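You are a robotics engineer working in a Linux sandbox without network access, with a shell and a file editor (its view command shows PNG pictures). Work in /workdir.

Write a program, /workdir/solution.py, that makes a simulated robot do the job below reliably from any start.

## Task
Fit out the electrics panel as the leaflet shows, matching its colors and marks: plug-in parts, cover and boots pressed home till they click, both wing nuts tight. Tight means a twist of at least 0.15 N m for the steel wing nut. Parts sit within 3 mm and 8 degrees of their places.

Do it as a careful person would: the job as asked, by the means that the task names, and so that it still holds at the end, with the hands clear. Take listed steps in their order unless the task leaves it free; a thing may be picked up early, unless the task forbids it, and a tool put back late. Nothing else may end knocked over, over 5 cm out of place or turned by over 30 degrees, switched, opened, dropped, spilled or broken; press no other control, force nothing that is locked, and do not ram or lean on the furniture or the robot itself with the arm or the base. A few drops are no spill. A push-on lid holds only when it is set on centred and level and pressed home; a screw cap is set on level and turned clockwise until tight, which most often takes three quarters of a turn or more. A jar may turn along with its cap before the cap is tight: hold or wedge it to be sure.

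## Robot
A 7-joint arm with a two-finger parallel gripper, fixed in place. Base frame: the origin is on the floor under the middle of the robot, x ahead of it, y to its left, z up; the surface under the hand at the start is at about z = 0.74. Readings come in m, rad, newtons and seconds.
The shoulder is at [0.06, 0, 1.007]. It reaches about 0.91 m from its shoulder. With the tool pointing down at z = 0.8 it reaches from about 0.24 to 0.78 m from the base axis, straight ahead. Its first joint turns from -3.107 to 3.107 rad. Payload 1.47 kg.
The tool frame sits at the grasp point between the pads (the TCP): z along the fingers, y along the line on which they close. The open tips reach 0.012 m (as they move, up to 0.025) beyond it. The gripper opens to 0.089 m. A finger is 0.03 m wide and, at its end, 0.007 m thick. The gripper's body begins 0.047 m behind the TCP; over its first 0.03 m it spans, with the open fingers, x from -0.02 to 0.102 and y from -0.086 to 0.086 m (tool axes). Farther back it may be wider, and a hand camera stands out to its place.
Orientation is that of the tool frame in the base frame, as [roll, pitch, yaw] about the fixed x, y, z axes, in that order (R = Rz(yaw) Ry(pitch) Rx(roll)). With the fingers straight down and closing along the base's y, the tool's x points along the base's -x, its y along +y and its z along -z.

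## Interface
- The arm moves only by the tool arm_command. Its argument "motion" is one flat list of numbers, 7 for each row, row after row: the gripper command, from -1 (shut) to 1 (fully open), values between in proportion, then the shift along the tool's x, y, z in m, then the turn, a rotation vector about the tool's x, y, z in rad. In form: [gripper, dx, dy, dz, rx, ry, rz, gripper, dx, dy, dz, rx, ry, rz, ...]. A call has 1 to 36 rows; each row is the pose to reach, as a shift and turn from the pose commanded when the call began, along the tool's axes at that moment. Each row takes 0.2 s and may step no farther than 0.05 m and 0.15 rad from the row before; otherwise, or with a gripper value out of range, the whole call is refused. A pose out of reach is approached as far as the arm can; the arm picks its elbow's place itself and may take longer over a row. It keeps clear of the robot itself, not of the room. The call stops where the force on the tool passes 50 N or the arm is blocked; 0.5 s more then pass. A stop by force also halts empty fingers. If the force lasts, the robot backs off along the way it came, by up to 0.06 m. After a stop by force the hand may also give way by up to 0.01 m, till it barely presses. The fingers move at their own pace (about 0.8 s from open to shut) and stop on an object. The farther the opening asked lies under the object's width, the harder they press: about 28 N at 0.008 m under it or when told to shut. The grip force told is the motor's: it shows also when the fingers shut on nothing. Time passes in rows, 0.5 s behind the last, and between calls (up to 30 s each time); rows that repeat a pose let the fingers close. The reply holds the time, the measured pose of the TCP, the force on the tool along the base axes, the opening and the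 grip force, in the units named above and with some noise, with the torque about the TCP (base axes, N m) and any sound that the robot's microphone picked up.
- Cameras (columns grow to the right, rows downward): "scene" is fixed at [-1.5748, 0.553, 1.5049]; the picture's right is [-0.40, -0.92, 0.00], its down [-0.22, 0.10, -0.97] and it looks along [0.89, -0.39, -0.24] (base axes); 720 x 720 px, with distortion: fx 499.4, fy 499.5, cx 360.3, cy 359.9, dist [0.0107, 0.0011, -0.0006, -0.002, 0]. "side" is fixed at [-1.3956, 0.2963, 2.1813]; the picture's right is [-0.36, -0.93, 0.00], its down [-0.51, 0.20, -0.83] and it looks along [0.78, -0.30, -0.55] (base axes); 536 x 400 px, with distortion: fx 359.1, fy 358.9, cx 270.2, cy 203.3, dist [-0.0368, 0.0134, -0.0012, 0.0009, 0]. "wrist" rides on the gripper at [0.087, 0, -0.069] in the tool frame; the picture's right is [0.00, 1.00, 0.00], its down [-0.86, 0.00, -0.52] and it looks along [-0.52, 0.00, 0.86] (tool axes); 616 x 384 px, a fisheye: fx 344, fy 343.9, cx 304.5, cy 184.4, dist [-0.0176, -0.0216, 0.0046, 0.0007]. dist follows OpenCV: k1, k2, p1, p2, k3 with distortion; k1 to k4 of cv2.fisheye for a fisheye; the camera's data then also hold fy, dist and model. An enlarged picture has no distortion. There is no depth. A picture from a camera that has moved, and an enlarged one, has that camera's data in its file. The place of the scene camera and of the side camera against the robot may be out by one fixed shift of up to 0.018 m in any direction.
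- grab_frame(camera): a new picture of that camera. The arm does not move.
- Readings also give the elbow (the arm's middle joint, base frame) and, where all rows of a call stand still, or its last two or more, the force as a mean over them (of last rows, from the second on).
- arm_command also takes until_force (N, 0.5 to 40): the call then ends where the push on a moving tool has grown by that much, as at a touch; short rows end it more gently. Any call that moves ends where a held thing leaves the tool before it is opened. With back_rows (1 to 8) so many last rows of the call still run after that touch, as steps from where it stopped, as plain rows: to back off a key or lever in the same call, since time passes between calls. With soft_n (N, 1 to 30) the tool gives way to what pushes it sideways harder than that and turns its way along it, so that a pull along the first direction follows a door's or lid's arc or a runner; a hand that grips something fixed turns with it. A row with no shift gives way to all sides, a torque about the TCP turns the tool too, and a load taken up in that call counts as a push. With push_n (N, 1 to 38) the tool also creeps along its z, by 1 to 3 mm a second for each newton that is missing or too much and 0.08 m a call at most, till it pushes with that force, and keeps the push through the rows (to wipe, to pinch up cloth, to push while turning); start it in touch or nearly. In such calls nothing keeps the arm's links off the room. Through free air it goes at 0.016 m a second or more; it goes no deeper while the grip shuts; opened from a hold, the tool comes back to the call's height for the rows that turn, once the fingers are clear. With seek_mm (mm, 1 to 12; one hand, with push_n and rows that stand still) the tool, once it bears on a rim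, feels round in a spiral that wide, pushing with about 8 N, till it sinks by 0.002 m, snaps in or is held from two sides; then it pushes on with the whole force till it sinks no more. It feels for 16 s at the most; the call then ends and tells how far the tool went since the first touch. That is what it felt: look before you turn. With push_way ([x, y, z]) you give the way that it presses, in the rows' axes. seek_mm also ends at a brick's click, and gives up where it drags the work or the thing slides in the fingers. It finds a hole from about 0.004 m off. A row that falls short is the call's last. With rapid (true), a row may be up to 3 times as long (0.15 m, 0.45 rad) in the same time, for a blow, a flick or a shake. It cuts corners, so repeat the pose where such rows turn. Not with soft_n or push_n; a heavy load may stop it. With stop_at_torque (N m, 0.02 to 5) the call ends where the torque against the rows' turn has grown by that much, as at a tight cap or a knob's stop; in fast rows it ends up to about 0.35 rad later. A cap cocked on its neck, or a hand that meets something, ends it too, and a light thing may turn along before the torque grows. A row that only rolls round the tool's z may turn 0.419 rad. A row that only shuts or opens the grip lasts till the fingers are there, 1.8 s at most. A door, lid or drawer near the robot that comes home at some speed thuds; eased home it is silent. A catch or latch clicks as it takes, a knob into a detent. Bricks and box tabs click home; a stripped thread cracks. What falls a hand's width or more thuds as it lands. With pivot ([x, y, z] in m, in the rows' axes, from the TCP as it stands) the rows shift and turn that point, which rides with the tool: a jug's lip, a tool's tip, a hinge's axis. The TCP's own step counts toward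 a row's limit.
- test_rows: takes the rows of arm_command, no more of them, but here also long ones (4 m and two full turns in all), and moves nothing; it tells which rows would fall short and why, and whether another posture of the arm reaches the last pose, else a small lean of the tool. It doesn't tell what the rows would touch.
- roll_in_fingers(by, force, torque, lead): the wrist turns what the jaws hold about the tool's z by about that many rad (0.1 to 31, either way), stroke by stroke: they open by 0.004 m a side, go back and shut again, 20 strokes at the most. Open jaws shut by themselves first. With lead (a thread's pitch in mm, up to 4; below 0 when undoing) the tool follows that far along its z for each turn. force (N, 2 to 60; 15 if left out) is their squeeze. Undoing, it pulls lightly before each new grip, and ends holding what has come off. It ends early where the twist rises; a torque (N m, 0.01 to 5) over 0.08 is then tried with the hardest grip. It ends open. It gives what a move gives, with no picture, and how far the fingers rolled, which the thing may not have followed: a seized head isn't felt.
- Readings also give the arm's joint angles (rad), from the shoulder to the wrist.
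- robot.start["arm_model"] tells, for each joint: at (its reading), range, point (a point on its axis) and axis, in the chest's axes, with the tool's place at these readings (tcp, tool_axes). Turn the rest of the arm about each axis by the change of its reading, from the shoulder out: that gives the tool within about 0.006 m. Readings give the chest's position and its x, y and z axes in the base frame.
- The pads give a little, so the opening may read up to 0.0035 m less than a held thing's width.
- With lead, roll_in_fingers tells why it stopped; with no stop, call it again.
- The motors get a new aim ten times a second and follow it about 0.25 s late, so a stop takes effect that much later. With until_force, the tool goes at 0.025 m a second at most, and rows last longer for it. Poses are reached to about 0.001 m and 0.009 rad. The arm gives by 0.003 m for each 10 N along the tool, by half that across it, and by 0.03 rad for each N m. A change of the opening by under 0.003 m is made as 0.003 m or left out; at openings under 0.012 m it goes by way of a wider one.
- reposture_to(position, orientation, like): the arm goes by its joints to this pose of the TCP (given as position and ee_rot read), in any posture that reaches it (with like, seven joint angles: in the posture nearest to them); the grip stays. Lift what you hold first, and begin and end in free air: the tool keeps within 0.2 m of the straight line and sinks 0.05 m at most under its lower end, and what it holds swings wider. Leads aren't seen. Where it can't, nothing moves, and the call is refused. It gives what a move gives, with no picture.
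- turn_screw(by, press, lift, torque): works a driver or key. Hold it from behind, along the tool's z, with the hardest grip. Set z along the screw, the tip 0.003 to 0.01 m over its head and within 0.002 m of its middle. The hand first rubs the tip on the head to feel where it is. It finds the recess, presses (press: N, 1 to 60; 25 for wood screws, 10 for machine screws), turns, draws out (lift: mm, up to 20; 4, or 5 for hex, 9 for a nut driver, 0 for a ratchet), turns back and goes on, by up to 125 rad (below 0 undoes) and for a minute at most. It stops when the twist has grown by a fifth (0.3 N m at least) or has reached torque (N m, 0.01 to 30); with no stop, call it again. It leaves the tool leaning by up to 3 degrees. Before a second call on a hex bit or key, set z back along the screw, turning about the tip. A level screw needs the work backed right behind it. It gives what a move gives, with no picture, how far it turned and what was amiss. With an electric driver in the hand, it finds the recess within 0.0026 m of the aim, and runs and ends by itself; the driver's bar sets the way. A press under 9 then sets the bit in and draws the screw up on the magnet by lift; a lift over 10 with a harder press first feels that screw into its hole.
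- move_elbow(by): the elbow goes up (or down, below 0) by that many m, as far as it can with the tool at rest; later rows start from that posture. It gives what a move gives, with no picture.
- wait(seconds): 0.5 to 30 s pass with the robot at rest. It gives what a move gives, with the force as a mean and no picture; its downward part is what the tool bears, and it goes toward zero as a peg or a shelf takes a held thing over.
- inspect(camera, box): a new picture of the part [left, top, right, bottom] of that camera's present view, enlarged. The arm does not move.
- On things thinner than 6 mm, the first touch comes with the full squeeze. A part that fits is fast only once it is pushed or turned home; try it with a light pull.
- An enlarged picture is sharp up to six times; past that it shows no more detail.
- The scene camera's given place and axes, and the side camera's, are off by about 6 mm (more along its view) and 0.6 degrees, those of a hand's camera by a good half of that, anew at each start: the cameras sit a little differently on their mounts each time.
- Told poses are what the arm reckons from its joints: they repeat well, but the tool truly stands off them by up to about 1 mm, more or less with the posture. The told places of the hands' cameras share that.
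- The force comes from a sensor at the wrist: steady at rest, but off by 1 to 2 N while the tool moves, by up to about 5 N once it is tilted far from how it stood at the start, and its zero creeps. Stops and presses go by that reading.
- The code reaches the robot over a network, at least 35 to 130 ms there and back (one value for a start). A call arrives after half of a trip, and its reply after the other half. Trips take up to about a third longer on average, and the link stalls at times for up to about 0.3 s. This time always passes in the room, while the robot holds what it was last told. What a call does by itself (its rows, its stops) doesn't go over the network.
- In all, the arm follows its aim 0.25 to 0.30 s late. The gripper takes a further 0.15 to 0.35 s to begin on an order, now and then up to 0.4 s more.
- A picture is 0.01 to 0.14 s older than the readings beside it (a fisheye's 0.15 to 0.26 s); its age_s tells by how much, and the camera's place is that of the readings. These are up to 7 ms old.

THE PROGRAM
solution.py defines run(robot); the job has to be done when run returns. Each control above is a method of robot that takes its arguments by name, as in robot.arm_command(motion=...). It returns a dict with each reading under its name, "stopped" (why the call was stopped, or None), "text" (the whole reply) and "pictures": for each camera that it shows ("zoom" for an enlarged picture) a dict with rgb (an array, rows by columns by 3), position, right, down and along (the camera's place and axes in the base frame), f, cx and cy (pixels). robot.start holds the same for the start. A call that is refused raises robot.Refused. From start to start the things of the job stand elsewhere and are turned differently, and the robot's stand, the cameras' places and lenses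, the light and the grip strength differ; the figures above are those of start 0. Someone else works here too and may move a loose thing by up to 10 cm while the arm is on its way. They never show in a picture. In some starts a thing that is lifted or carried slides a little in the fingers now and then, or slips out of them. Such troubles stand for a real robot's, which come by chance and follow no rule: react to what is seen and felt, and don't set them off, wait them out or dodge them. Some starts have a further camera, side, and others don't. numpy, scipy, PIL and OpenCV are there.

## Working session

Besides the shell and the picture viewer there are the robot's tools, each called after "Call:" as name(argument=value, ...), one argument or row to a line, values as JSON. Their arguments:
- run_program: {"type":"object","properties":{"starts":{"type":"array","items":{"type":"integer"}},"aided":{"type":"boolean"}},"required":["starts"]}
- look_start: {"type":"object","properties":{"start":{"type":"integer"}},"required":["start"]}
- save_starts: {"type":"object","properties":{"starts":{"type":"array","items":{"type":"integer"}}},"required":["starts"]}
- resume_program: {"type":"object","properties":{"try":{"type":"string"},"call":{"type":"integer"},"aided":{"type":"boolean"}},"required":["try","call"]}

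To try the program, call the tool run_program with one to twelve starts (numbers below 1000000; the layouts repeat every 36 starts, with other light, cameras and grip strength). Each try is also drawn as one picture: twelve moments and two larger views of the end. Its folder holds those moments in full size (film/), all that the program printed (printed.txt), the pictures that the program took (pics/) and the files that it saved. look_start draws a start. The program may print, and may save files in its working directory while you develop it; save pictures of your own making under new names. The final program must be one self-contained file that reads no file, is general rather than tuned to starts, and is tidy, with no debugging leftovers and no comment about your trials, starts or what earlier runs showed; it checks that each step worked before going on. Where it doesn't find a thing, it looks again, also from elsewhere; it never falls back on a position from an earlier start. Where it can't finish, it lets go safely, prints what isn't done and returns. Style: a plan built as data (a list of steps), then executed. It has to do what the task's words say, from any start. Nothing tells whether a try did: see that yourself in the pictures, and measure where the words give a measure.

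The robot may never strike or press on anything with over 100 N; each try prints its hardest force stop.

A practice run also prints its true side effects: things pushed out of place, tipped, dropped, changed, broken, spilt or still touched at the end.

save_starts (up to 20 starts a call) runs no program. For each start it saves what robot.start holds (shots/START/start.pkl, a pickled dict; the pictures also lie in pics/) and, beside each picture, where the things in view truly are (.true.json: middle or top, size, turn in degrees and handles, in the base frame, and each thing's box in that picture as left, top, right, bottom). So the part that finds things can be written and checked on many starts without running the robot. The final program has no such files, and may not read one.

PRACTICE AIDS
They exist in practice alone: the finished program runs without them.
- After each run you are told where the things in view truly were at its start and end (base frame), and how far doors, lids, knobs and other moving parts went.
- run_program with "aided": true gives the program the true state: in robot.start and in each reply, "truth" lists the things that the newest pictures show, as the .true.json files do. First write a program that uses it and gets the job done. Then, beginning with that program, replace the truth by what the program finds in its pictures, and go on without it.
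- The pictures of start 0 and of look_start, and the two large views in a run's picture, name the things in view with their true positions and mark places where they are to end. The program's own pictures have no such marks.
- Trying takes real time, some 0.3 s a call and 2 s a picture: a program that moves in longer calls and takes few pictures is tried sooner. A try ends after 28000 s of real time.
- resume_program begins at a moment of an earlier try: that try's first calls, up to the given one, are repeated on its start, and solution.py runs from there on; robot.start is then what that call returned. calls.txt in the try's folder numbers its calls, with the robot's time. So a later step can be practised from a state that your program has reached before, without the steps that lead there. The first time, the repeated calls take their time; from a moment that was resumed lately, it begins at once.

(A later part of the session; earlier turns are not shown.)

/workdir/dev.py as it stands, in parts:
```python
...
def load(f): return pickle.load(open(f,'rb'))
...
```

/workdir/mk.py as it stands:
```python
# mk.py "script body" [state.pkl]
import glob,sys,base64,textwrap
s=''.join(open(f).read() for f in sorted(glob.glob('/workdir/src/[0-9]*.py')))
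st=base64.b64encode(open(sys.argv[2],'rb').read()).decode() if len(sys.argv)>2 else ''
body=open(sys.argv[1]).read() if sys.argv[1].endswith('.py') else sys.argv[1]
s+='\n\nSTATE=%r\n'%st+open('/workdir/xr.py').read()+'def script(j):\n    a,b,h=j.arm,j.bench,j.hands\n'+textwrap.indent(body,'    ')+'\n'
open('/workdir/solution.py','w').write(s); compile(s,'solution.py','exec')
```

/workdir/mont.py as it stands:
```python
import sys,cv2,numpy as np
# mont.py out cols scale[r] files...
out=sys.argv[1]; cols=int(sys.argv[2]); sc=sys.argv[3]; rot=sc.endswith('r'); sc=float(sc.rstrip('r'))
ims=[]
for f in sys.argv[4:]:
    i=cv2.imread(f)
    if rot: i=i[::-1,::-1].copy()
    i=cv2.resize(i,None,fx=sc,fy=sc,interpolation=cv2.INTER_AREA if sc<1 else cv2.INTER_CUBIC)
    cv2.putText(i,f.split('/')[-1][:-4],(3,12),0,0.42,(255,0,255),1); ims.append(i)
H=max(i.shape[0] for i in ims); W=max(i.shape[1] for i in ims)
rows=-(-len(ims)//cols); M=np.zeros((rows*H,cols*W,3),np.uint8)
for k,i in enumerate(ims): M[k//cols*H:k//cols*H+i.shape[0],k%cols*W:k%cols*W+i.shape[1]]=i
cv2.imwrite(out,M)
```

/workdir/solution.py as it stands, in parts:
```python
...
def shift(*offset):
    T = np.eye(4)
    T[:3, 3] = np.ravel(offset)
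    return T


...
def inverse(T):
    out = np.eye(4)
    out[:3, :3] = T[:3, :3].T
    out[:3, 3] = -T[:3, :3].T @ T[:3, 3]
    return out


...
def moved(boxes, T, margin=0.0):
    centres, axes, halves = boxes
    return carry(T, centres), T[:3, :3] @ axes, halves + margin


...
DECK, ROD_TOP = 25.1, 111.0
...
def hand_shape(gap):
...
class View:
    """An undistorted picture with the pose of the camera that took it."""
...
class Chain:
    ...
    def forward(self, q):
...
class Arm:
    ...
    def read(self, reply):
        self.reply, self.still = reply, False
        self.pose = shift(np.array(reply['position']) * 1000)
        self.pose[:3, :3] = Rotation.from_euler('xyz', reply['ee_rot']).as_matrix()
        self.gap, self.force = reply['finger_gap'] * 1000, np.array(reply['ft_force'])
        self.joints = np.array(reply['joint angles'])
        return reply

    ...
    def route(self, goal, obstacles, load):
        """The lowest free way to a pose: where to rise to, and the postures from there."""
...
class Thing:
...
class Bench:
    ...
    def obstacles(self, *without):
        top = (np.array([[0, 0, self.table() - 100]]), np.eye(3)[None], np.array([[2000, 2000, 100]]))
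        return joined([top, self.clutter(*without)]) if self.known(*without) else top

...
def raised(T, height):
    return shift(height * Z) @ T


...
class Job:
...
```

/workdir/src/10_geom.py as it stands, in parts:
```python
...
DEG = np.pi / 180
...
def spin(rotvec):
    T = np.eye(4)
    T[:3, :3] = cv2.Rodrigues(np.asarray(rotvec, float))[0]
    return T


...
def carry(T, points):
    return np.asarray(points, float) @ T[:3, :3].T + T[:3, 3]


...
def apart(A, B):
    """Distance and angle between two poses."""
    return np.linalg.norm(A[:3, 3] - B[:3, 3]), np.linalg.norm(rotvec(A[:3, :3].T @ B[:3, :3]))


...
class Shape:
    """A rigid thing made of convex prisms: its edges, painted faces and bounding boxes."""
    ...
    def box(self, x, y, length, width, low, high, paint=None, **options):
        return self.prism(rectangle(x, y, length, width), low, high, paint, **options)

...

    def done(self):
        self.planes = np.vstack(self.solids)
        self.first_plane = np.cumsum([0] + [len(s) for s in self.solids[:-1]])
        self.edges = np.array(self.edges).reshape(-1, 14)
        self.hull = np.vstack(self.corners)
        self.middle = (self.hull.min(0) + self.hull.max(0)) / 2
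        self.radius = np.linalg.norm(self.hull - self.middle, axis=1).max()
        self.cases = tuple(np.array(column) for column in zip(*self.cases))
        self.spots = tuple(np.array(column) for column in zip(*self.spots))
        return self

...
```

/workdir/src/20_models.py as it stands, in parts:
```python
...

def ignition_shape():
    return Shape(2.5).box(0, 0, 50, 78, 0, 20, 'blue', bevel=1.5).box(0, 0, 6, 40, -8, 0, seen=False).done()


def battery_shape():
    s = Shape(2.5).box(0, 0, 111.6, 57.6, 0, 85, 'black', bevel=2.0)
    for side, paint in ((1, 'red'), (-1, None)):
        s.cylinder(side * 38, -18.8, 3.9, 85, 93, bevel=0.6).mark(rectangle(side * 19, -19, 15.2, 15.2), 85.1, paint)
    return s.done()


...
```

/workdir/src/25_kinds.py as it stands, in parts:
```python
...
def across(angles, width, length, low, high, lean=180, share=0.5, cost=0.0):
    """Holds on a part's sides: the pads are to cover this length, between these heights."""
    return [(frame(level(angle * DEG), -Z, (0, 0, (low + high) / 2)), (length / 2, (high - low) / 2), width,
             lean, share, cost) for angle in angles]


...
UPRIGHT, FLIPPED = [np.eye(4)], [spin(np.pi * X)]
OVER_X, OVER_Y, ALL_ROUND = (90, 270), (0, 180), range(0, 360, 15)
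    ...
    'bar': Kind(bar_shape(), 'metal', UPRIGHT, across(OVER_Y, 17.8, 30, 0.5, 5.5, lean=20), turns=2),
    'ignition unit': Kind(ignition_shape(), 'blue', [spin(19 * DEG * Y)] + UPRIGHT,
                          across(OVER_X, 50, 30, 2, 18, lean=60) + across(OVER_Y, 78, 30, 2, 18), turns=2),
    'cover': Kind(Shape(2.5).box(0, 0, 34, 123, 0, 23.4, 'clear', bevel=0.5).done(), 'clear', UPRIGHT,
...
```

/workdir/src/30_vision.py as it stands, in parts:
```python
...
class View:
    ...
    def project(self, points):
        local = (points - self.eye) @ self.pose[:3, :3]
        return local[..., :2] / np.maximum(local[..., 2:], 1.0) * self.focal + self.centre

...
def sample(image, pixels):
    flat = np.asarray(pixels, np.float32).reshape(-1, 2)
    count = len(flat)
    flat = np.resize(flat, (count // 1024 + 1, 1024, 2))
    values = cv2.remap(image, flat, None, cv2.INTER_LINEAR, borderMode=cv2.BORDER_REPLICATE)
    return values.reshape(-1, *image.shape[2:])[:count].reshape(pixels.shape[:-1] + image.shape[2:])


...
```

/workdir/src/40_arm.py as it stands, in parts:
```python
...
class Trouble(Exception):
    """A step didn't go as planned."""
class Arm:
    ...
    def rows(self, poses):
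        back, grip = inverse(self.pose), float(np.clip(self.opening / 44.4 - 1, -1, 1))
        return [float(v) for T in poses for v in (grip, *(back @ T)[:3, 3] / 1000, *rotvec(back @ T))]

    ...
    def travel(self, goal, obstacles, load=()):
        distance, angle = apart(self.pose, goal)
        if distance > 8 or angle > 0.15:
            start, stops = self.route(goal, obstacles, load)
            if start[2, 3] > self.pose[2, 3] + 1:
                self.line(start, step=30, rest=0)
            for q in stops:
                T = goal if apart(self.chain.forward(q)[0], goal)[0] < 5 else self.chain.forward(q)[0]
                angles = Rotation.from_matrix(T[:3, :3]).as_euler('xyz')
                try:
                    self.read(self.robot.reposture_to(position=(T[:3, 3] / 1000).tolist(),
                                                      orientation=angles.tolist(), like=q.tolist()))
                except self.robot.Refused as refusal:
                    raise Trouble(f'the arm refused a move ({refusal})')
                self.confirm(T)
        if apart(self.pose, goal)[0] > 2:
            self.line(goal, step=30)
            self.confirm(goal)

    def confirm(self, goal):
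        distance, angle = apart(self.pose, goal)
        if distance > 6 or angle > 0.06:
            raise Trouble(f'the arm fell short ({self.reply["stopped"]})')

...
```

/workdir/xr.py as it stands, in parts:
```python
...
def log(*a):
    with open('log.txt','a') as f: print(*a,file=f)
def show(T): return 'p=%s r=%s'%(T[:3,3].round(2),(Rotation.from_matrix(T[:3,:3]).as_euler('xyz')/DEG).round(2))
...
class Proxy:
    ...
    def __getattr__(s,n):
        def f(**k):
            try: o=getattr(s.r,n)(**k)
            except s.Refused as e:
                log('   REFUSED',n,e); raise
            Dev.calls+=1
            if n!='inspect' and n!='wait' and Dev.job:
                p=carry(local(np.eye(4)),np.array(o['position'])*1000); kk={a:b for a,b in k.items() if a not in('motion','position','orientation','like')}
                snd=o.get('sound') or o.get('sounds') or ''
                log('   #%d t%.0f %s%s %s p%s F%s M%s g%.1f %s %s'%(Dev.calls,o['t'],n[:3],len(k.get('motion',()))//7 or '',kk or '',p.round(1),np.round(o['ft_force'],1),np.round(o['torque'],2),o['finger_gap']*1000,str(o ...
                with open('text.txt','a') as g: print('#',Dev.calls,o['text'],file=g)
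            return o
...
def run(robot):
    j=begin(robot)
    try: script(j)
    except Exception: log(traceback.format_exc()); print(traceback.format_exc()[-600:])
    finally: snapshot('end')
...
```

```bash
cd /workdir/runs/014_start1 && ls | tr '\n' ' ' && sed -n '/snapshot/,$p' log.txt | cut -c1-260 | head -90; grep -i -B1 -A1 click text.txt | cut -c1-900 | head
```

```text
calls.txt film film.png log.txt pics printed.txt solution.py state52.pkl state82.pkl state98.pkl text.txt v0003.jpg v0003.pkl v0006.jpg v0006.pkl v0009.jpg v0009.pkl v0012.jpg v0012.pkl v0015.jpg v0015.pkl v0019.jpg v0019.pkl v0022.jpg v0022.pkl v0025.jpg v0025.pkl v0028.jpg v0028.pkl v0031.jpg v0031.pkl v0034.jpg v0034.pkl v0037.jpg v0037.pkl v0040.jpg v0040.pkl v0043.jpg v0043.pkl v0046.jpg v0046.pkl v0049.jpg v0049.pkl v0052.jpg v0052.pkl v0056.jpg v0056.pkl v0059.jpg v0059.pkl v0063.jpg v0063.pkl v0072.jpg v0072.pkl v0073.jpg v0073.pkl v0085.jpg v0085.pkl v0088.jpg v0088.pkl v0093.jpg v0093.pkl === snapshot 52 prepared t 65 real 105
   #53 t98 rep  p[ 34.3 132.4 305.8] F[-0.4 -0.1 -0.1] M[ 0.02 -0.04  0.01] g70.3  
   #54 t100 rep  p[ -30.1 -185.9  186.5] F[ 0.1 -0.1  0.1] M[0.03 0.02 0.  ] g70.3  
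   #57 t105 rep  p[ -55.  -130.9  186.5] F[0.1 0.  0.1] M[ 0.01  0.   -0.01] g70.3  
examine(ignition unit p=[ -66.44 -166.95    7.37] r=[  0.27 -16.96 100.41]) -> 0.62 now ignition unit p=[ -65.9  -166.26    6.66] r=[  0.2  -18.13 100.49] cpu0.3
next_move(ignition unit p=[ -65.9  -166.26    6.66] r=[  0.2  -18.13 100.49], [2]) -> (move 0.4 w78 -> L0 p=[ 58.  -59.   27.1] r=[0. 0. 0.], True)  cpu0.1
   #60 t108 arm3  p[ -54.9 -130.7  186.5] F[0.2 0.  0.1] M[ 0.01  0.01 -0.01] g87.6  
   #61 t110 rep  p[ -64.6 -173.    57.3] F[0.  0.  0.1] M[-0.01  0.01 -0.01] g87.6  
   #64 t113 arm1  p[ -64.5 -173.2   38.5] F[-0.1  0.1  0.2] M[-0.02 -0.02 -0.01] g87.6  
   #65 t114 arm5 {'until_force': 6} p[ -65.3 -171.9   22.2] F[0.1 0.1 0.3] M[-0.04  0.03  0.01] g87.6  
   #66 t116 arm3  p[ -65.4 -172.2   22.4] F[-0.1 -0.7  0.6] M[0.01 0.05 0.01] g78.1  
   #67 t118 arm4  p[ -65.8 -171.7   57.3] F[ 0.  -0.1 -0.9] M[ 0.    0.   -0.01] g78.1  
take(ignition unit p=[ -65.9  -166.26    6.66] r=[  0.2  -18.13 100.49], move 0.4 w78 -> L0 p=[ 58.  -59.   27.1] r=[0. 0. 0.]) -> None pick L18u cpu0.1
   #68 t119 arm2  p[ -65.9 -172.1   89.5] F[-0.1  0.2 -0.8] M[-0.04 -0.01 -0.01] g78.1  
   #69 t122 rep  p[ 57.3 -59.   90.2] F[ 0.  -0.1 -1. ] M[0.03 0.   0.01] g78.1  
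   #70 t124 arm3  p[ 57.2 -59.3  58.3] F[ 0.  -0.1 -0.7] M[0.03 0.02 0.  ] g78.1  
bring(p=[ 58.  -59.   25.1] r=[0. 0. 0.], 16) -> p=[ 58.69 -58.74  25.26] r=[-0.    0.12 -0.  ] in-hand change p=[-0.08 -0.13 -0.18] r=[-0.21 -0.52  0.18] cpu0.5
   #74 t127 arm3  p[ 57.9 -58.7  52.9] F[-0.1  0.  -1. ] M[0.01 0.   0.  ] g78.1  
   #75 t129 arm5 {'until_force': 8} p[ 57.6 -58.4  47.9] F[-0.7  0.3  0.1] M[-0.04  0.02  0.  ] g78.1 stopped in row 5: the force on the tool changed by as much as was asked; the commanded pos 
lower(p=[ 58.69 -58.74  27.26] r=[-0.    0.12 -0.  ], 8) -> 3.77  cpu0.0
   #76 t130 arm3  p[ 57.6 -58.4  47.9] F[0.2 0.  0. ] M[-0.01  0.02  0.  ] g84.3  
   #77 t132 arm4  p[ 57.6 -58.4  82.8] F[0.2 0.  0.1] M[0.   0.02 0.  ] g84.3  
insert(p=[ 58.  -59.   25.1] r=[0. 0. 0.], 8, 2) -> 3.77  cpu0.5
   #78 t134 arm3  p[ 57.6 -58.4  82.7] F[0.1 0.1 0. ] M[0.   0.01 0.01] g0.0  
   #79 t135 arm1  p[ 58.3 -59.2  89.4] F[0.  0.2 0.2] M[-0.04  0.02  0.  ] g0.0  
   #80 t136 rep  p[ 58.5 -59.2  90.4] F[0.1 0.1 0.1] M[-0.02  0.01  0.  ] g0.0  
   #81 t140 arm16 {'until_force': 38} p[ 58.4 -58.9  70.1] F[-12.6   3.1  29.6] M[0.08 0.43 0.01] g0.0  
   #82 t141 arm3  p[ 57.5 -58.9  88.8] F[0.1 0.1 0.1] M[-0.01  0.01 -0.01] g0.0  
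press(ignition unit p=[ 58.44 -58.22  31.03] r=[ 0.15  0.34 -0.08], p=[ 58.  -59.   25.1] r=[0. 0. 0.], 38) -> None  cpu0.0
=== snapshot 82 after step 0 ignition unit t 141 real 153
   #83 t144 rep  p[ -84.6 -262.2  160.2] F[-0.2  0.2  0. ] M[-0.01 -0.03 -0.01] g0.0  
   #86 t147 rep  p[ -51.2 -254.2  160.2] F[ 0.3 -0.1  0. ] M[0.01 0.03 0.01] g0.0  
examine(relay p=[ -68.12 -238.26   14.42] r=[-91.37  -0.85 144.95]) -> 0.77 now relay p=[ -68.35 -238.02   13.44] r=[-89.81   0.33 144.09] cpu0.4
next_move(relay p=[ -68.35 -238.02   13.44] r=[-89.81   0.33 144.09], [1]) -> (move 2.8 w28 -> L60u p=[-6.  11.  29.1] r=[0. 0. 0.], True)  cpu0.1
   #89 t151 arm3  p[ -51.4 -253.9  160. ] F[-0.2  0.4  0.1] M[-0.05 -0.01  0.01] g36.7  
   #90 t153 rep  p[ -83.5 -258.4   90.1] F[-0.1  0.1  0.2] M[-0.02  0.01 -0.01] g36.7  
   #91 t154 arm2  p[ -82.9 -257.9   66.9] F[0.  0.1 0.4] M[-0.04  0.02  0.01] g36.7  
   #94 t157 arm1  p[ -82.7 -257.5   47. ] F[0.  0.  0.3] M[-0.01  0.04  0.  ] g36.7  
   #95 t159 arm5 {'until_force': 6} p[ -82.3 -258.4   32.2] F[0.1 0.2 0.4] M[-0.05  0.03  0.  ] g36.7  
   #96 t160 arm3  p[ -82.3 -258.3   32.2] F[0.2 0.1 0.6] M[-0.04  0.03  0.01] g28.0  
   #97 t162 arm4  p[ -82.2 -258.6   67.5] F[0.1 0.1 0. ] M[-0.03  0.02  0.01] g28.0  
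take(relay p=[ -68.35 -238.02   13.44] r=[-89.81   0.33 144.09], move 2.8 w28 -> L60u p=[-6.  11.  29.1] r=[0. 0. 0.]) -> None pick L30d cpu0.2
   #98 t163 arm1  p[ -83.2 -258.5   90.2] F[-0.1  0.   0.3] M[-0.04  0.02 -0.01] g28.0  
   REFUSED reposture_to it found no way there; nothing moved
bring TROUBLE the arm refused a move (it found no way there; nothing moved)
insert TROUBLE the arm refused a move (it found no way there; nothing moved)
Traceback (most recent call last):
  File "solution.py", line 903, in travel
    self.read(self.robot.reposture_to(position=(T[:3, 3] / 1000).tolist(),
              ~~~~~~~~~~~~~~~~~~~~~~~^^^^^^^^^^^^^^^^^^^^^^^^^^^^^^^^^^^^^
  File "solution.py", line 1457, in f
    try: o=getattr(s.r,n)(**k)
           ~~~~~~~~~~~~~~^^^^^
Refused: it found no way there; nothing moved

During handling of the above exception, another exception occurred:

Traceback (most recent call last):
  File "solution.py", line 1535, in run
    try: script(j)
         ~~~~~~^^^
  File "solution.py", line 1543, in script
    j.prepare(); snapshot('prepared'); steps(j,[0,1])
                                       ~~~~~^^^^^^^^^
  File "solution.py", line 1540, in steps
    j.do(PLAN[k]); snapshot('after step %d %s'%(k,PLAN[k].part))
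    ~~~~^^^^^^^^^
  File "solution.py", line 1434, in do
    self.hands.insert(seat, step.depth, step.proud)
    ~~~~~~~~~~~~~~~~~^^^^^^^^^^^^^^^^^^^^^^^^^^^^^^
  File "solution.py", line 1504, in w
    try: o=_f(self,*a,**k)
           ~~^^^^^^^^^^^^^
  File "solution.py", line 1360, in insert
    seen = self.bring(target, depth + 8)
  File "solution.py", line 1504, in w
    try: o=_f(self,*a,**k)
           ~~^^^^^^^^^^^^^
  File "solution.py", line 1321, in bring
    arm.travel(raised(target, height) @ inverse(self.seating), obstacles, [moved(thing.shape.cases, self.seating)])
    ~~~~~~~~~~^^^^^^^^^^^^^^^^^^^^^^^^^^^^^^^^^^^^^^^^^^^^^^^^^^^^^^^^^^^^^^^^^^^^^^^^^^^^^^^^^^^^^^^^^^^^^^^^^^^^^
  File "solution.py", line 906, in travel
    raise Trouble(f'the arm refused a move ({refusal})')
```

```bash
cd /workdir/runs/014_start1 && grep -A14 -E '^# (75|81) ' text.txt | cut -c1-700 | head -40; head -5 calls.txt; sed -n '78,100p' calls.txt | cut -c1-150; python3 ../../mont.py ../../m.png 4 0.62 v00{56,59,63,72,73,85,88,93}.jpg
```

```text
# 75 t: 128.6
position: [0.5282, -0.0913, 0.788]
ee_rot: [-3.136, -0.009, 0.0]
ft_force: [-0.7, 0.3, 0.1]
torque: [-0.04, 0.02, 0.0]
finger_gap: 0.0781
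finger_force: 24.5
joint angles: [-0.216, 0.309, 0.021, 2.222, 0.002, 0.602, -0.197]
elbow: [0.1959, -0.0289, 1.2701]
joints allow a turn about the tool's z of: [4.014, -3.491]
chest position: [0.0001, -0.0, 1.007]
chest axes: [[1.0, 0.0, 0.0], [0.0, 1.0, 0.0], [0.0, 0.0, 1.0]]
stopped in row 5: the force on the tool changed by as much as was asked; the commanded pose now lies on the row's line, as far along as the tool got
# 76 t: 130.1
position: [0.5282, -0.0913, 0.788]
--
# 81 t: 139.7
position: [0.529, -0.0918, 0.8102]
ee_rot: [3.138, 0.0, 0.0]
ft_force: [-12.6, 3.1, 29.6]
torque: [0.08, 0.43, 0.01]
finger_gap: 0.0
finger_force: 22.1
joint angles: [-0.208, 0.267, 0.016, 2.201, -0.012, 0.674, -0.183]
elbow: [0.1849, -0.026, 1.2759]
joints allow a turn about the tool's z of: [4.014, -3.491]
chest position: [-0.0005, 0.0, 1.007]
chest axes: [[1.0, 0.0, 0.0008], [0.0, 1.0, -0.0002], [-0.0008, 0.0002, 1.0]]
heard: snap
# 82 t: 141.0
position: [0.5281, -0.0918, 0.8289]
1 3.9 s reposture_to
2 5.0 s wait
3 5.1 s inspect
4 9.6 s reposture_to
5 10.8 s wait
78 133.9 s arm_command
79 134.8 s arm_command
80 135.8 s reposture_to
81 139.7 s arm_command
82 141.0 s arm_command
83 143.5 s reposture_to
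84 144.7 s wait
85 144.8 s inspect
86 147.4 s reposture_to
87 148.6 s wait
88 148.7 s inspect
89 151.3 s arm_command
90 153.4 s reposture_to
91 154.4 s arm_command
92 155.6 s wait
93 155.7 s inspect
94 156.9 s arm_command
95 158.7 s arm_command
96 160.3 s arm_command
97 161.8 s arm_command
98 162.8 s arm_command
```

View /workdir/m.png

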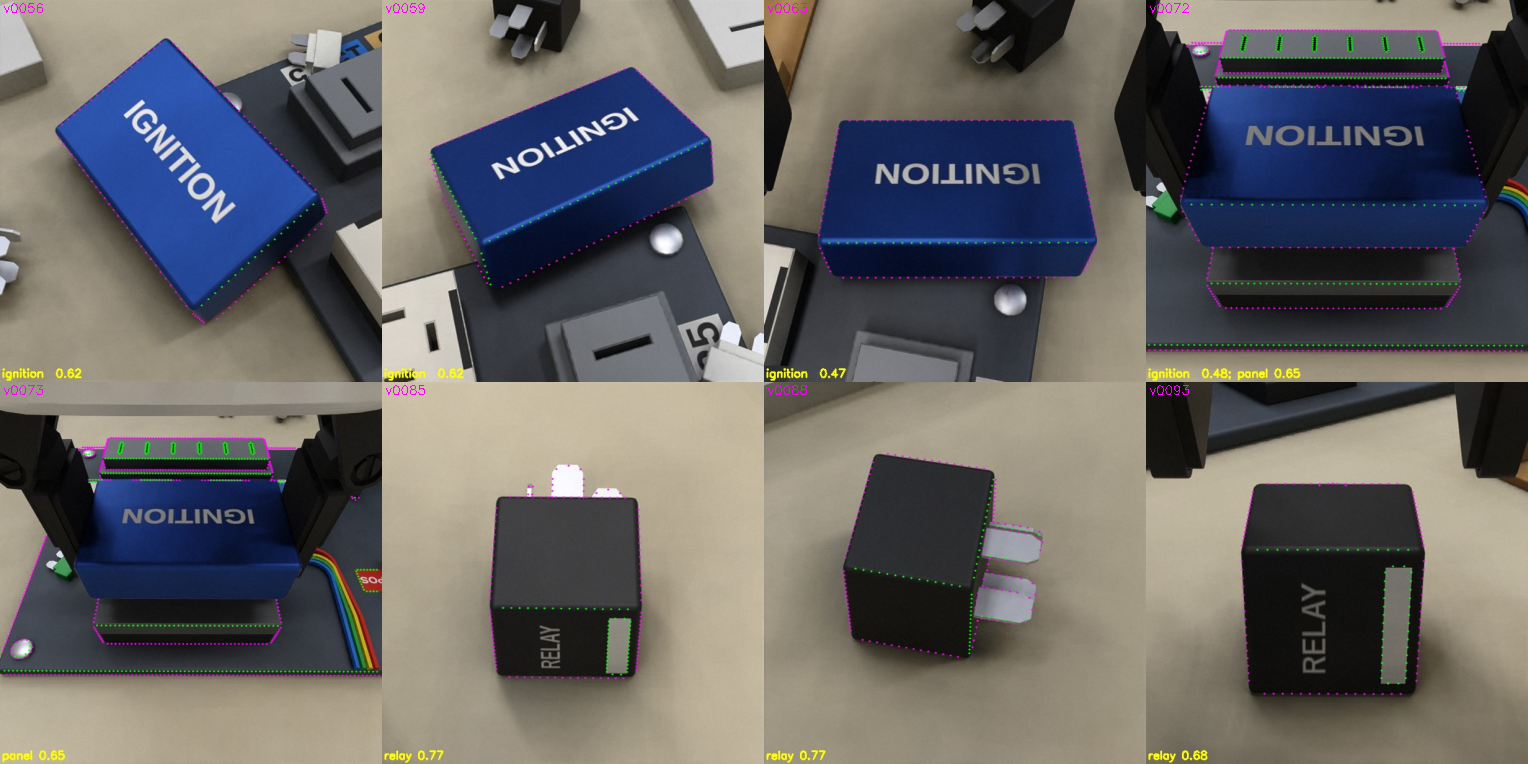

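```bash
cd /workdir
cat >> dev.py <<'E'
def state(f):
    S=load(f); S['start']['pictures']['wrist']['rgb']=np.zeros((384,616,3),np.uint8)
    j=Job(type('R',(),dict(start=S['start']))); a,b=j.arm,j.bench; a.mount,a.opening,b.tint=S['mount'],S['opening'],S['tint']
    b.things=[]
    for n,T,fx in S['things']:
        t=Thing(n,T); t.fixed=fx; b.things.append(t)
    b.panel=b.things[0]; k,j.hands.seating,j.hands.width=S['hands']; j.hands.load=None if k is None else b.things[k]
    return j
def loadview(f,j):
    P=load(f); v=View(P,j.arm.mount,[(hand_shape(round(P['gap'])),P['tool'])],j.bench.tint); v.fits=P['fits']; v.tool=P['tool']; return v
E
grep -A8 '^# 98 ' runs/014_start1/text.txt | grep joint; python3 - <<'E'
exec(open('/workdir/dev.py').read())
j=state('runs/014_start1/state98.pkl'); a,b,h=j.arm,j.bench,j.hands
import re
tx=open('runs/014_start1/text.txt').read().split('# 98 ')[1]
a.joints=np.array(eval(re.search(r'joint angles: (.*)',tx)[1])); a.pose=a.chain.forward(a.joints)[0]; a.gap=28
goal=raised(b.panel.pose@shift(-6,11,DECK),19)@inverse(h.seating)
s,stops=a.route(goal,b.obstacles(),[moved(h.load.shape.cases,h.seating)])
print(show(goal),a.joints,stops,a.chain.limits)
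for q in np.linspace(a.joints,stops[-1],6): T,p,_=a.chain.forward(q); print(show(T),p[5])
print(list(load('shots/1/start.pkl')))
E
```

```text
joint angles: [-0.906, 0.229, -0.037, 2.211, 0.625, 0.976, 0.817]
p=[464.69 -40.55 808.77] r=[179.93 -59.85  89.96] [-0.91  0.23 -0.04  2.21  0.62  0.98  0.82] [array([-0.48,  0.44, -0.07,  2.11,  0.87,  1.42, -2.64])] [[-3.05  3.05]
 [-2.02  2.06]
 [-3.05  3.05]
 [-0.05  3.16]
 [-3.05  3.05]
 [-1.66  3.11]
 [-3.05  3.05]]
p=[ 386.99 -290.84  829.72] r=[-179.45   30.05 -125.26] [ 294.59 -321.36 1068.84]
p=[ 412.36 -242.13  824.31] r=[-158.11   28.85  -76.75] [ 324.03 -306.8  1058.11]
p=[ 432.77 -191.96  821.82] r=[-140.42   13.69  -34.49] [ 352.4  -289.31 1047.01]
p=[ 448.21 -141.14  822.08] r=[-133.48  -11.23   -1.21] [ 379.38 -268.96 1035.56]
p=[458.78 -90.44 824.89] r=[-140.29  -39.65   31.91] [ 404.66 -245.89 1023.78]
p=[464.69 -40.55 830.01] r=[179.93 -59.85  89.96] [ 427.94 -220.27 1011.69]
['stopped', 'text', 't', 'position', 'ee_rot', 'ft_force', 'torque', 'finger_gap', 'finger_force', 'joint angles', 'elbow', 'chest position', 'chest axes', 'pictures', 'arm_model']
```

```bash
cd /workdir && cat > e1.py <<'E'
goal=raised(b.panel.pose@shift(-6,11,DECK),19)@inverse(h.seating)
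s,stops=a.route(goal,b.obstacles(),[moved(h.load.shape.cases,h.seating)])
qs=np.linspace(a.joints,stops[-1],7)
o=a.robot.r.test_rows(motion=a.rows([a.chain.forward(q)[0] for q in qs[1:]])); print(o['text'][-700:])
for q in list(qs[::-1][:-1])+list(qs[2:]):
    T=a.chain.forward(q)[0]
    try:
        a.read(a.robot.reposture_to(position=(T[:3,3]/1000).tolist(),orientation=Rotation.from_matrix(T[:3,:3]).as_euler('xyz').tolist(),like=q.tolist())); print('ok',q,a.joints)
    except a.robot.Refused as e: print('ref',q)
print(list(a.reply))
E
python3 mk.py e1.py runs/014_start1/state98.pkl
```

```text
(no output)
```

Call:
resume_program(
  try="014_start1",
  call=98,
)

```text
start 1: the program ran to its end; ended at 181 s after 12 calls; force stops 0; side effects: panel relay0 is still touched; picture: runs/015_start1/film.png
truly, at the start (base frame, m): battery pad middle [0.507, 0.358, 0.758], turned -92.0 degrees; small battery middle [0.563, 0.208, 0.786], turned -113.0 degrees; hold-down bar middle [0.504, 0.292, 0.758], turned -92.0 degrees; steel wing nut middle [0.309, 0.287, 0.746], turned 128.0 degrees; red terminal boot middle [0.396, 0.163, 0.747], turned 134.0 degrees; steel wing nut middle [0.299, 0.011, 0.746], turned 117.0 degrees; black terminal boot middle [0.33, 0.398, 0.747], turned -21.0 degrees; beige fuse middle [0.634, -0.175, 0.743], turned 16.0 degrees; red fuse middle [0.481, -0.365, 0.743], turned 152.0 degrees; blue fuse middle [0.423, -0.449, 0.743], turned -61.0 degrees; yellow fuse middle [0.29, -0.052, 0.743], turned 4.0 degrees; white fuse middle [0.374, -0.133, 0.749], turned -142.0 degrees; green fuse middle [0.504, -0.165, 0.749], turned -115.0 degrees; relay middle [0.398, -0.276, 0.754], turned 54.0 degrees; relay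 middle [0.573, -0.24, 0.754], turned -140.0 degrees; relay middle [0.371, -0.514, 0.754], turned 125.0 degrees
truly, at the end (base frame, m): battery pad middle [0.507, 0.358, 0.758], turned -92.0 degrees; small battery middle [0.563, 0.208, 0.786], turned -113.0 degrees; hold-down bar middle [0.504, 0.292, 0.758], turned -92.0 degrees; steel wing nut middle [0.309, 0.287, 0.746], turned 128.0 degrees; red terminal boot middle [0.396, 0.163, 0.747], turned 134.0 degrees; steel wing nut middle [0.299, 0.011, 0.746], turned 117.0 degrees; black terminal boot middle [0.33, 0.398, 0.747], turned -21.0 degrees; yellow fuse middle [0.29, -0.052, 0.743], turned 4.0 degrees; relay middle [0.465, -0.021, 0.812], turned -90.0 degrees; relay middle [0.573, -0.24, 0.754], turned -140.0 degrees; relay middle [0.371, -0.514, 0.754], turned 125.0 degrees; flasher middle [0.38, -0.37, 0.755], turned -50.0 degrees; ignition unit middle [0.528, -0.092, 0.772], turned -90.0 degrees; fuse cover middle [0.657, -0.327, 0.752], turned 65.0 degrees; unit rest middle [0.495, -0.27, 0.746], turned -90.0 degrees; fuse strip middle [0.32, -0.32, 0.747], turned -90.0 degrees
would fall short: row 6 (row 6: joint 7 at its end (1 is at the shoulder); short by 0.001 m and 0.279 rad; another posture of the arm reaches the last pose)
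ref [-0.48  0.44 -0.07  2.11  0.87  1.42 -2.64]
ok [-0.55  0.4  -0.06  2.12  0.83  1.35 -2.07] [-0.58  0.41 -0.04  2.12  0.82  1.35 -2.06]
ok [-0.62  0.37 -0.06  2.14  0.79  1.27 -1.49] [-0.61  0.36 -0.07  2.14  0.79  1.27 -1.49]
ok [-0.69  0.33 -0.06  2.16  0.75  1.2  -0.91] [-0.68  0.33 -0.07  2.16  0.75  1.2  -0.91]
ok [-0.76  0.3  -0.05  2.18  0.71  1.13 -0.33] [-0.74  0.3  -0.07  2.17  0.71  1.13 -0.34]
ok [-0.82  0.26 -0.05  2.19  0.66  1.05  0.24] [-0.82  0.26 -0.06  2.2   0.66  1.05  0.25]
ok [-0.76  0.3  -0.05  2.18  0.71  1.13 -0.33] [-0.75  0.3  -0.05  2.17  0.7   1.12 -0.33]
ok [-0.69  0.33 -0.06  2.16  0.75  1.2  -0.91] [-0.68  0.33 -0.06  2.16  0.75  1.2  -0.91]
ok [-0.62  0.37 -0.06  2.14  0.79  1.27 -1.49] [-0.62  0.37 -0.05  2.14  0.79  1.27 -1.49]
ok [-0.55  0.4  -0.06  2.12  0.83  1.35 -2.07] [-0.56  0.4  -0.05  2.12  0.83  1.35 -2.07]
ok [-0.48  0.44 -0.07  2.11  0.87  1.42 -2.64] [-0.47  0.44 -0.07  2.1   0.87  1.43 -2.64]
['stopped', 'text', 't', 'position', 'ee_rot', 'ft_force', 'torque', 'finger_gap', 'finger_force', 'joint angles', 'elbow', 'chest position', 'chest axes', 'pictures']
```

```bash
cd /workdir && python3 - <<'E'
s=open('src/40_arm.py').read()
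old=s[s.index("            for q in stops:\n"):s.index("        if apart(self.pose, goal)[0] > 2:")]
s=s.replace(old,'''            for posture in stops:
                self.reposture(posture, goal)
''')
s=s.replace('''    def confirm(self, goal):''','''    def reposture(self, posture, goal, depth=2):
        """Goes to a posture by the joints, in two legs where the arm won't do it in one."""
        T = self.chain.forward(posture)[0]
        T = goal if apart(T, goal)[0] < 5 else T
        try:
            self.read(self.robot.reposture_to(position=(T[:3, 3] / 1000).tolist(), like=posture.tolist(),
                                              orientation=Rotation.from_matrix(T[:3, :3]).as_euler('xyz').tolist()))
        except self.robot.Refused as refusal:
            if not depth:
                raise Trouble(f'the arm refused a move ({refusal})')
            for leg in ((self.joints + posture) / 2, posture):
                self.reposture(leg, goal, depth - 1)
        self.confirm(T)

    def confirm(self, goal):''')
open('src/40_arm.py','w').write(s)
exec(open('/workdir/dev.py').read())
j=state('runs/014_start1/state98.pkl'); v=loadview('runs/014_start1/v0056.pkl',j)
T=[f for f in v.fits if f[1]=='ignition unit'][0][2]
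# as placed: which twin went to the seat
st=loadview('runs/014_start1/v0072.pkl',j); T2=[f for f in st.fits if f[1]=='ignition unit'][0][2]; print(show(inverse(j.bench.panel.pose)@T2))
xs=np.arange(12,-12.01,-0.1); ys=np.arange(39,-39.01,-0.1)
g=np.array([[(x,y,20) for y in ys] for x in xs])
im=sample(v.rgb,v.project(carry(T,g))); cv2.imwrite('m.png',im[:,:,::-1])
m=cv2.GaussianBlur((im[:,:,0]>150).astype(np.float32),(0,0),3); d=m-m[::-1,::-1]
out=[]
for k in range(10):
    r,c=np.unravel_index(d.argmax(),d.shape); out.append((round(xs[r],1),round(ys[c],1),round(float(d[r,c]),2))); d[max(r-25,0):r+25,max(c-25,0):c+25]=0
print([tuple(map(float,o)) for o in out]); print(im[m>0.9].mean(0)/j.bench.tint, im[m<0.1].mean(0)/j.bench.tint)
E
```

```text
p=[ 57.83 -59.14  41.12] r=[ 0.09  0.75 -0.08]
[(2.7, 24.9, 1.0), (0.2, 24.9, 1.0), (-2.3, 24.9, 1.0), (-2.6, 20.8, 0.99), (-2.5, -9.4, 0.99), (-0.8, -14.4, 0.99), (3.4, 20.1, 0.99), (3.2, 7.7, 0.99), (0.5, 10.5, 0.98), (3.4, -10.1, 0.98)]
[1.2  1.27 1.45] [0.22 0.44 1.05][ WARN:0@0.631] global loadsave.cpp:1063 imwrite_ Unsupported depth image for selected encoder is fallbacked to CV_8U.
```

View /workdir/m.png

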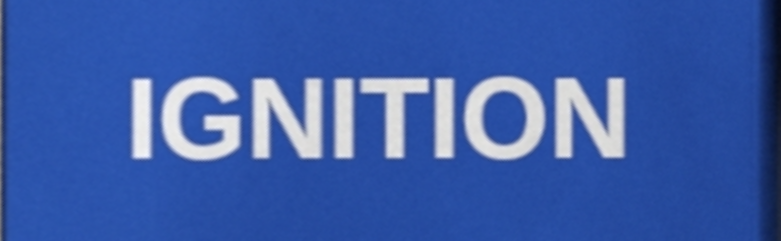

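```bash
cd /workdir && python3 - <<'E'
s=open('src/10_geom.py').read()
s=s.replace('''    def done(self):''','''    def dots(self, points, z, paint, weight):
        self.spots += [(np.array([x, y, z]), Z, weight, paint) for x, y in points]
        return self

    def done(self):''')
open('src/10_geom.py','w').write(s)
s=open('src/20_models.py').read()
old=s[s.index("def ignition_shape"):s.index("def battery_shape")]
s=s.replace(old,'''def ignition_shape():
    letters = np.array([(2.5, 25), (-2.5, 25), (-2.7, 20.6), (3.4, 20), (3.2, 7.7), (0.5, 10.5), (3.5, 2.2), (3.5, -2.8),
                        (-2.5, -9.4), (-0.8, -14.4)])
    s = Shape(2.5).box(0, 0, 50, 78, 0, 20, 'blue', bevel=1.5).box(0, 0, 6, 40, -7.5, 0, seen=False)
    return s.dots(letters, 20, 'white', 7).dots(-letters, 20, 'blue', 7).done()


''')
open('src/20_models.py','w').write(s)
s=open('src/25_kinds.py').read()
s=s.replace("[spin(19 * DEG * Y)] + UPRIGHT,","[spin(18 * DEG * Y), spin(-18 * DEG * Y)] + UPRIGHT,").replace("across(OVER_Y, 78, 30, 2, 18), turns=2)","across(OVER_Y, 78, 30, 2, 18), guises=2, steady=2)")
open('src/25_kinds.py','w').write(s)
s=open('xr.py').read()
s=s.replace("snd=o.get('sound') or o.get('sounds') or ''","snd=' '.join(l for l in o['text'].split('\\n') if l.startswith('heard'))")
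s=s.replace("str(o['stopped'] or '')[:90]","str(o['stopped'] or '').replace('the force on the tool changed by as much as was asked','FORCE')[:44]")
s=s.replace("print(traceback.format_exc()[-600:])","print(traceback.format_exc()[-200:])")
open('xr.py','w').write(s)
E
python3 mk.py "steps(j,[1,2,3,4,5,6])" runs/014_start1/state82.pkl
```

```text
(no output)
```

Call:
resume_program(
  try="014_start1",
  call=82,
)

```text
start 1: the program ran to its end; ended at 208 s after 45 calls; force stops 0; side effects: none; picture: runs/016_start1/film.png
truly, at the start (base frame, m): battery pad middle [0.507, 0.358, 0.758], turned -92.0 degrees; small battery middle [0.563, 0.208, 0.786], turned -113.0 degrees; hold-down bar middle [0.504, 0.292, 0.758], turned -92.0 degrees; steel wing nut middle [0.309, 0.287, 0.746], turned 128.0 degrees; red terminal boot middle [0.396, 0.163, 0.747], turned 134.0 degrees; steel wing nut middle [0.299, 0.011, 0.746], turned 117.0 degrees; black terminal boot middle [0.33, 0.398, 0.747], turned -21.0 degrees; beige fuse middle [0.634, -0.175, 0.743], turned 16.0 degrees; red fuse middle [0.481, -0.365, 0.743], turned 152.0 degrees; blue fuse middle [0.423, -0.449, 0.743], turned -61.0 degrees; yellow fuse middle [0.29, -0.052, 0.743], turned 4.0 degrees; white fuse middle [0.374, -0.133, 0.749], turned -142.0 degrees; green fuse middle [0.504, -0.165, 0.749], turned -115.0 degrees; relay middle [0.398, -0.276, 0.754], turned 54.0 degrees; relay middle [0.573, -0.24, 0.754], turned -140.0 degrees; relay middle [0.371, -0.514, 0.754], turned 125.0 degrees
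truly, at the end (base frame, m): battery pad middle [0.507, 0.358, 0.758], turned -92.0 degrees; small battery middle [0.563, 0.208, 0.786], turned -113.0 degrees; hold-down bar middle [0.504, 0.292, 0.758], turned -92.0 degrees; steel wing nut middle [0.309, 0.287, 0.746], turned 128.0 degrees; red terminal boot middle [0.396, 0.163, 0.747], turned 134.0 degrees; steel wing nut middle [0.299, 0.011, 0.746], turned 117.0 degrees; black terminal boot middle [0.33, 0.398, 0.747], turned -21.0 degrees; beige fuse middle [0.634, -0.175, 0.743], turned 16.0 degrees; red fuse middle [0.481, -0.365, 0.743], turned 152.0 degrees; blue fuse middle [0.423, -0.449, 0.743], turned -61.0 degrees; yellow fuse middle [0.29, -0.052, 0.743], turned 4.0 degrees; green fuse middle [0.504, -0.165, 0.749], turned -115.0 degrees; relay middle [0.464, -0.022, 0.773], turned -90.0 degrees; relay middle [0.603, -0.332, 0.754], turned -147.0 degrees; relay middle [0.371, -0.514, 0.754], turned 125.0 degrees; flasher middle [0.38, -0.37, 0.755], turned -50.0 degrees
try: o=_f(self,*a,**k)
           ~~^^^^^^^^^^^^^
  File "solution.py", line 1306, in take
    raise Trouble(f'the {thing.name} is not where it was')
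<run_path>.Trouble: the relay is not where it was
```

```bash
cd /workdir && cat > lg.sh <<'E'
#!/bin/bash
# lg.sh run [from-regex]: compact log
sed -n "/${2:-.}/,\$p" /workdir/runs/$1*/log.txt | grep -v -E '^   #[0-9]+ t[0-9]+ (rep|arm[0-9]+)  p.* g[0-9.]+  $' | grep -v -E '^(  File|    [a-z~^ ]|Traceback|$)' | sed -E 's/ +/ /g; s/\[ /[/g; s/; the commanded.*//; s/stopped in row/row/' | cut -c1-${3:-230}
E
chmod +x lg.sh; ./lg.sh 016; ls runs/016_start1/*.jpg; python3 mont.py m.png 4 0.62 runs/016_start1/v*.jpg
```

```text
examine(relay p=[-68.12 -238.26 14.42] r=[-91.37 -0.85 144.95]) -> 0.78 now relay p=[-68.38 -238.2 13.74] r=[-89.47 0.32 144.06] cpu0.6
next_move(relay p=[-68.38 -238.2 13.74] r=[-89.47 0.32 144.06], [1]) -> (move 2.8 w28 -> L60u p=[-6. 11. 29.1] r=[0. 0. 0.], True) cpu0.1
 #95 t159 arm5 {'until_force': 6} p[-82.3 -257.9 31.9] F[0.1 0. 0.4] M[-0.01 0.04 0.01] g36.7 
take(relay p=[-68.38 -238.2 13.74] r=[-89.47 0.32 144.06], move 2.8 w28 -> L60u p=[-6. 11. 29.1] r=[0. 0. 0.]) -> None pick L29d cpu0.2
 REFUSED reposture_to it found no way there; nothing moved
bring(p=[-6. 11. 25.1] r=[0. 0. 0.], 19) -> p=[-6.25 11.17 24.84] r=[0.09 0.06 0.04] in-hand change p=[-0.2 0.32 0.67] r=[0.15 -1.27 0.46] cpu0.6
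 #106 t175 arm5 {'until_force': 8} p[-7.1 -8.3 55.7] F[-0.2 -0.2 0.4] M[-0.06 0.01 -0.01] g28.0 row 5: FORCE
lower(p=[-6.25 11.17 28.84] r=[0.09 0.06 0.04], 8) -> 2.53 cpu0.0
insert(p=[-6. 11. 25.1] r=[0. 0. 0.], 11, 4) -> 2.53 cpu0.6
 #114 t191 arm16 {'until_force': 38} p[-4.8 12.2 75.2] F[0.5 0.3 1.8] M[-0.03 0.04 0. ] g0.0 row 16: FORCE
press(relay p=[-6.77 11.07 31.49] r=[0.47 0.29 -0.01], p=[-6. 11. 25.1] r=[0. 0. 0.], 38) -> None cpu0.0
=== snapshot 115 after step 1 relay t 192 real 48
examine(relay p=[98.32 -211.25 13.59] r=[-90.69 -0.69 -49.44]) -> 0.79 now relay p=[97.98 -211.61 13.28] r=[-89.35 0.26 -49.54] cpu0.4
next_move(relay p=[97.98 -211.61 13.28] r=[-89.35 0.26 -49.54], [1]) -> (move 2.7 w28 -> L70u p=[-6. -34. 29.1] r=[0. 0. 0.], True) cpu0.0
take TROUBLE the relay is not where it was
<run_path>.Trouble: the relay is not where it was
=== snapshot 126 end t 208 real 65
runs/016_start1/v0085.jpg
runs/016_start1/v0088.jpg
runs/016_start1/v0093.jpg
runs/016_start1/v0103.jpg
runs/016_start1/v0104.jpg
runs/016_start1/v0118.jpg
runs/016_start1/v0121.jpg
runs/016_start1/v0126.jpg
```

View /workdir/m.png

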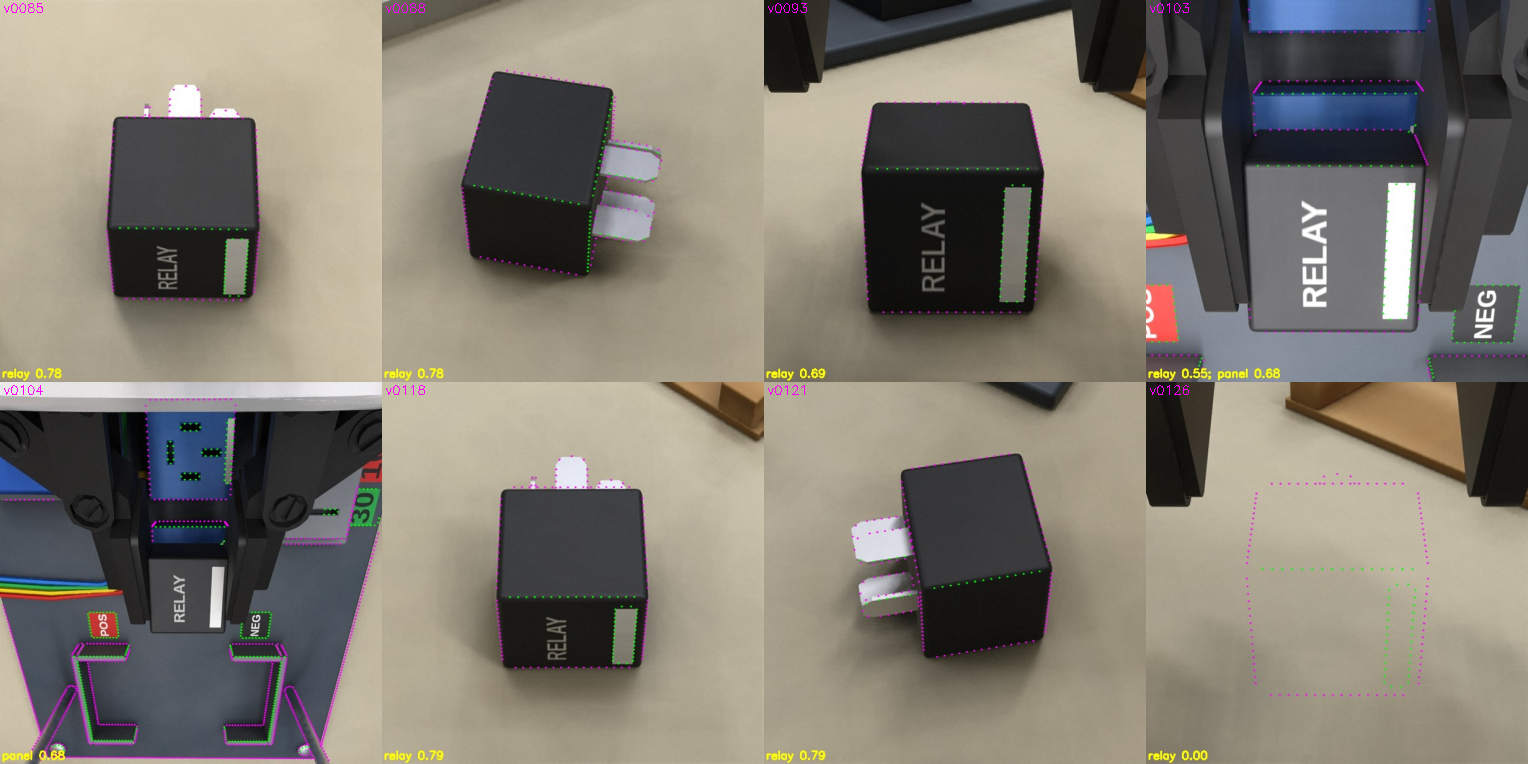

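```bash
cd /workdir && sed -i 's/s\/; the commanded\.\*\/\/;/s\/; the comm[a-z ]*pose?\/\/;/' lg.sh && grep -n heard runs/016_start1/log.txt | cut -c1-250; sed -n '/^bring/,/^press/p' runs/016_start1/log.txt | cut -c1-170; python3 - <<'E'
s=open('/workdir/xr.py').read()
s=s.replace(".replace('the force on the tool changed by as much as was asked','FORCE')[:44]",".replace('the force on the tool changed by as much as was asked','FORCE').split('; the commanded')[0][:140]")
open('/workdir/xr.py','w').write(s)
E
```

```text
30:   #114 t191 arm16 {'until_force': 38} p[-4.8 12.2 75.2] F[0.5 0.3 1.8] M[-0.03  0.04  0.  ] g0.0 stopped in row 16: FORCE; the commanded pose heard: snap
bring(p=[-6.  11.  25.1] r=[0. 0. 0.], 19) -> p=[-6.25 11.17 24.84] r=[0.09 0.06 0.04] in-hand change p=[-0.2   0.32  0.67] r=[ 0.15 -1.27  0.46] cpu0.6
   #105 t173 arm3  p[-6.5 -8.  62.6] F[-0.1  0.   0.2] M[-0.07  0.01 -0.01] g28.0  
   #106 t175 arm5 {'until_force': 8} p[-7.1 -8.3 55.7] F[-0.2 -0.2  0.4] M[-0.06  0.01 -0.01] g28.0 stopped in row 5: FORCE; the commanded pose  
lower(p=[-6.25 11.17 28.84] r=[0.09 0.06 0.04], 8) -> 2.53  cpu0.0
   #107 t177 arm3  p[-7.  -8.3 55.7] F[0.  0.  0.7] M[-0.09  0.01  0.01] g33.9  
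   #108 t178 arm4  p[-7.1 -8.  90.9] F[-0.1  0.1  0.4] M[-0.05  0.   -0.01] g33.9  
insert(p=[-6.  11.  25.1] r=[0. 0. 0.], 11, 4) -> 2.53  cpu0.6
   #109 t180 arm3  p[-7. -8. 91.] F[ 0.  -0.1  0.3] M[-0.04  0.01  0.  ] g0.0  
   #110 t181 arm2  p[ -6.7  -8.7 130.3] F[0.1 0.  0.8] M[-0.11  0.01  0.01] g0.0  
   #111 t184 rep  p[-39.3  -1.2 129.4] F[-0.2  0.1  0.8] M[-0.07 -0.03  0.  ] g0.0  
   #112 t186 rep  p[ -5.4  10.9 130.2] F[-0.1  0.1  0.3] M[-0.01 -0.01  0.01] g0.0  
   #113 t187 arm3  p[-7.2 10.1 95.2] F[-0.1  0.2  0.4] M[-0.03  0.    0.01] g0.0  
   #114 t191 arm16 {'until_force': 38} p[-4.8 12.2 75.2] F[0.5 0.3 1.8] M[-0.03  0.04  0.  ] g0.0 stopped in row 16: FORCE; the commanded pose heard: snap
   #115 t192 arm3  p[ -6.   11.4 108.1] F[-0.1  0.1  0.2] M[-0.02 -0.01  0.01] g0.0  
press(relay p=[-6.77 11.07 31.49] r=[ 0.47  0.29 -0.01], p=[-6.  11.  25.1] r=[0. 0. 0.], 38) -> None  cpu0.0
```

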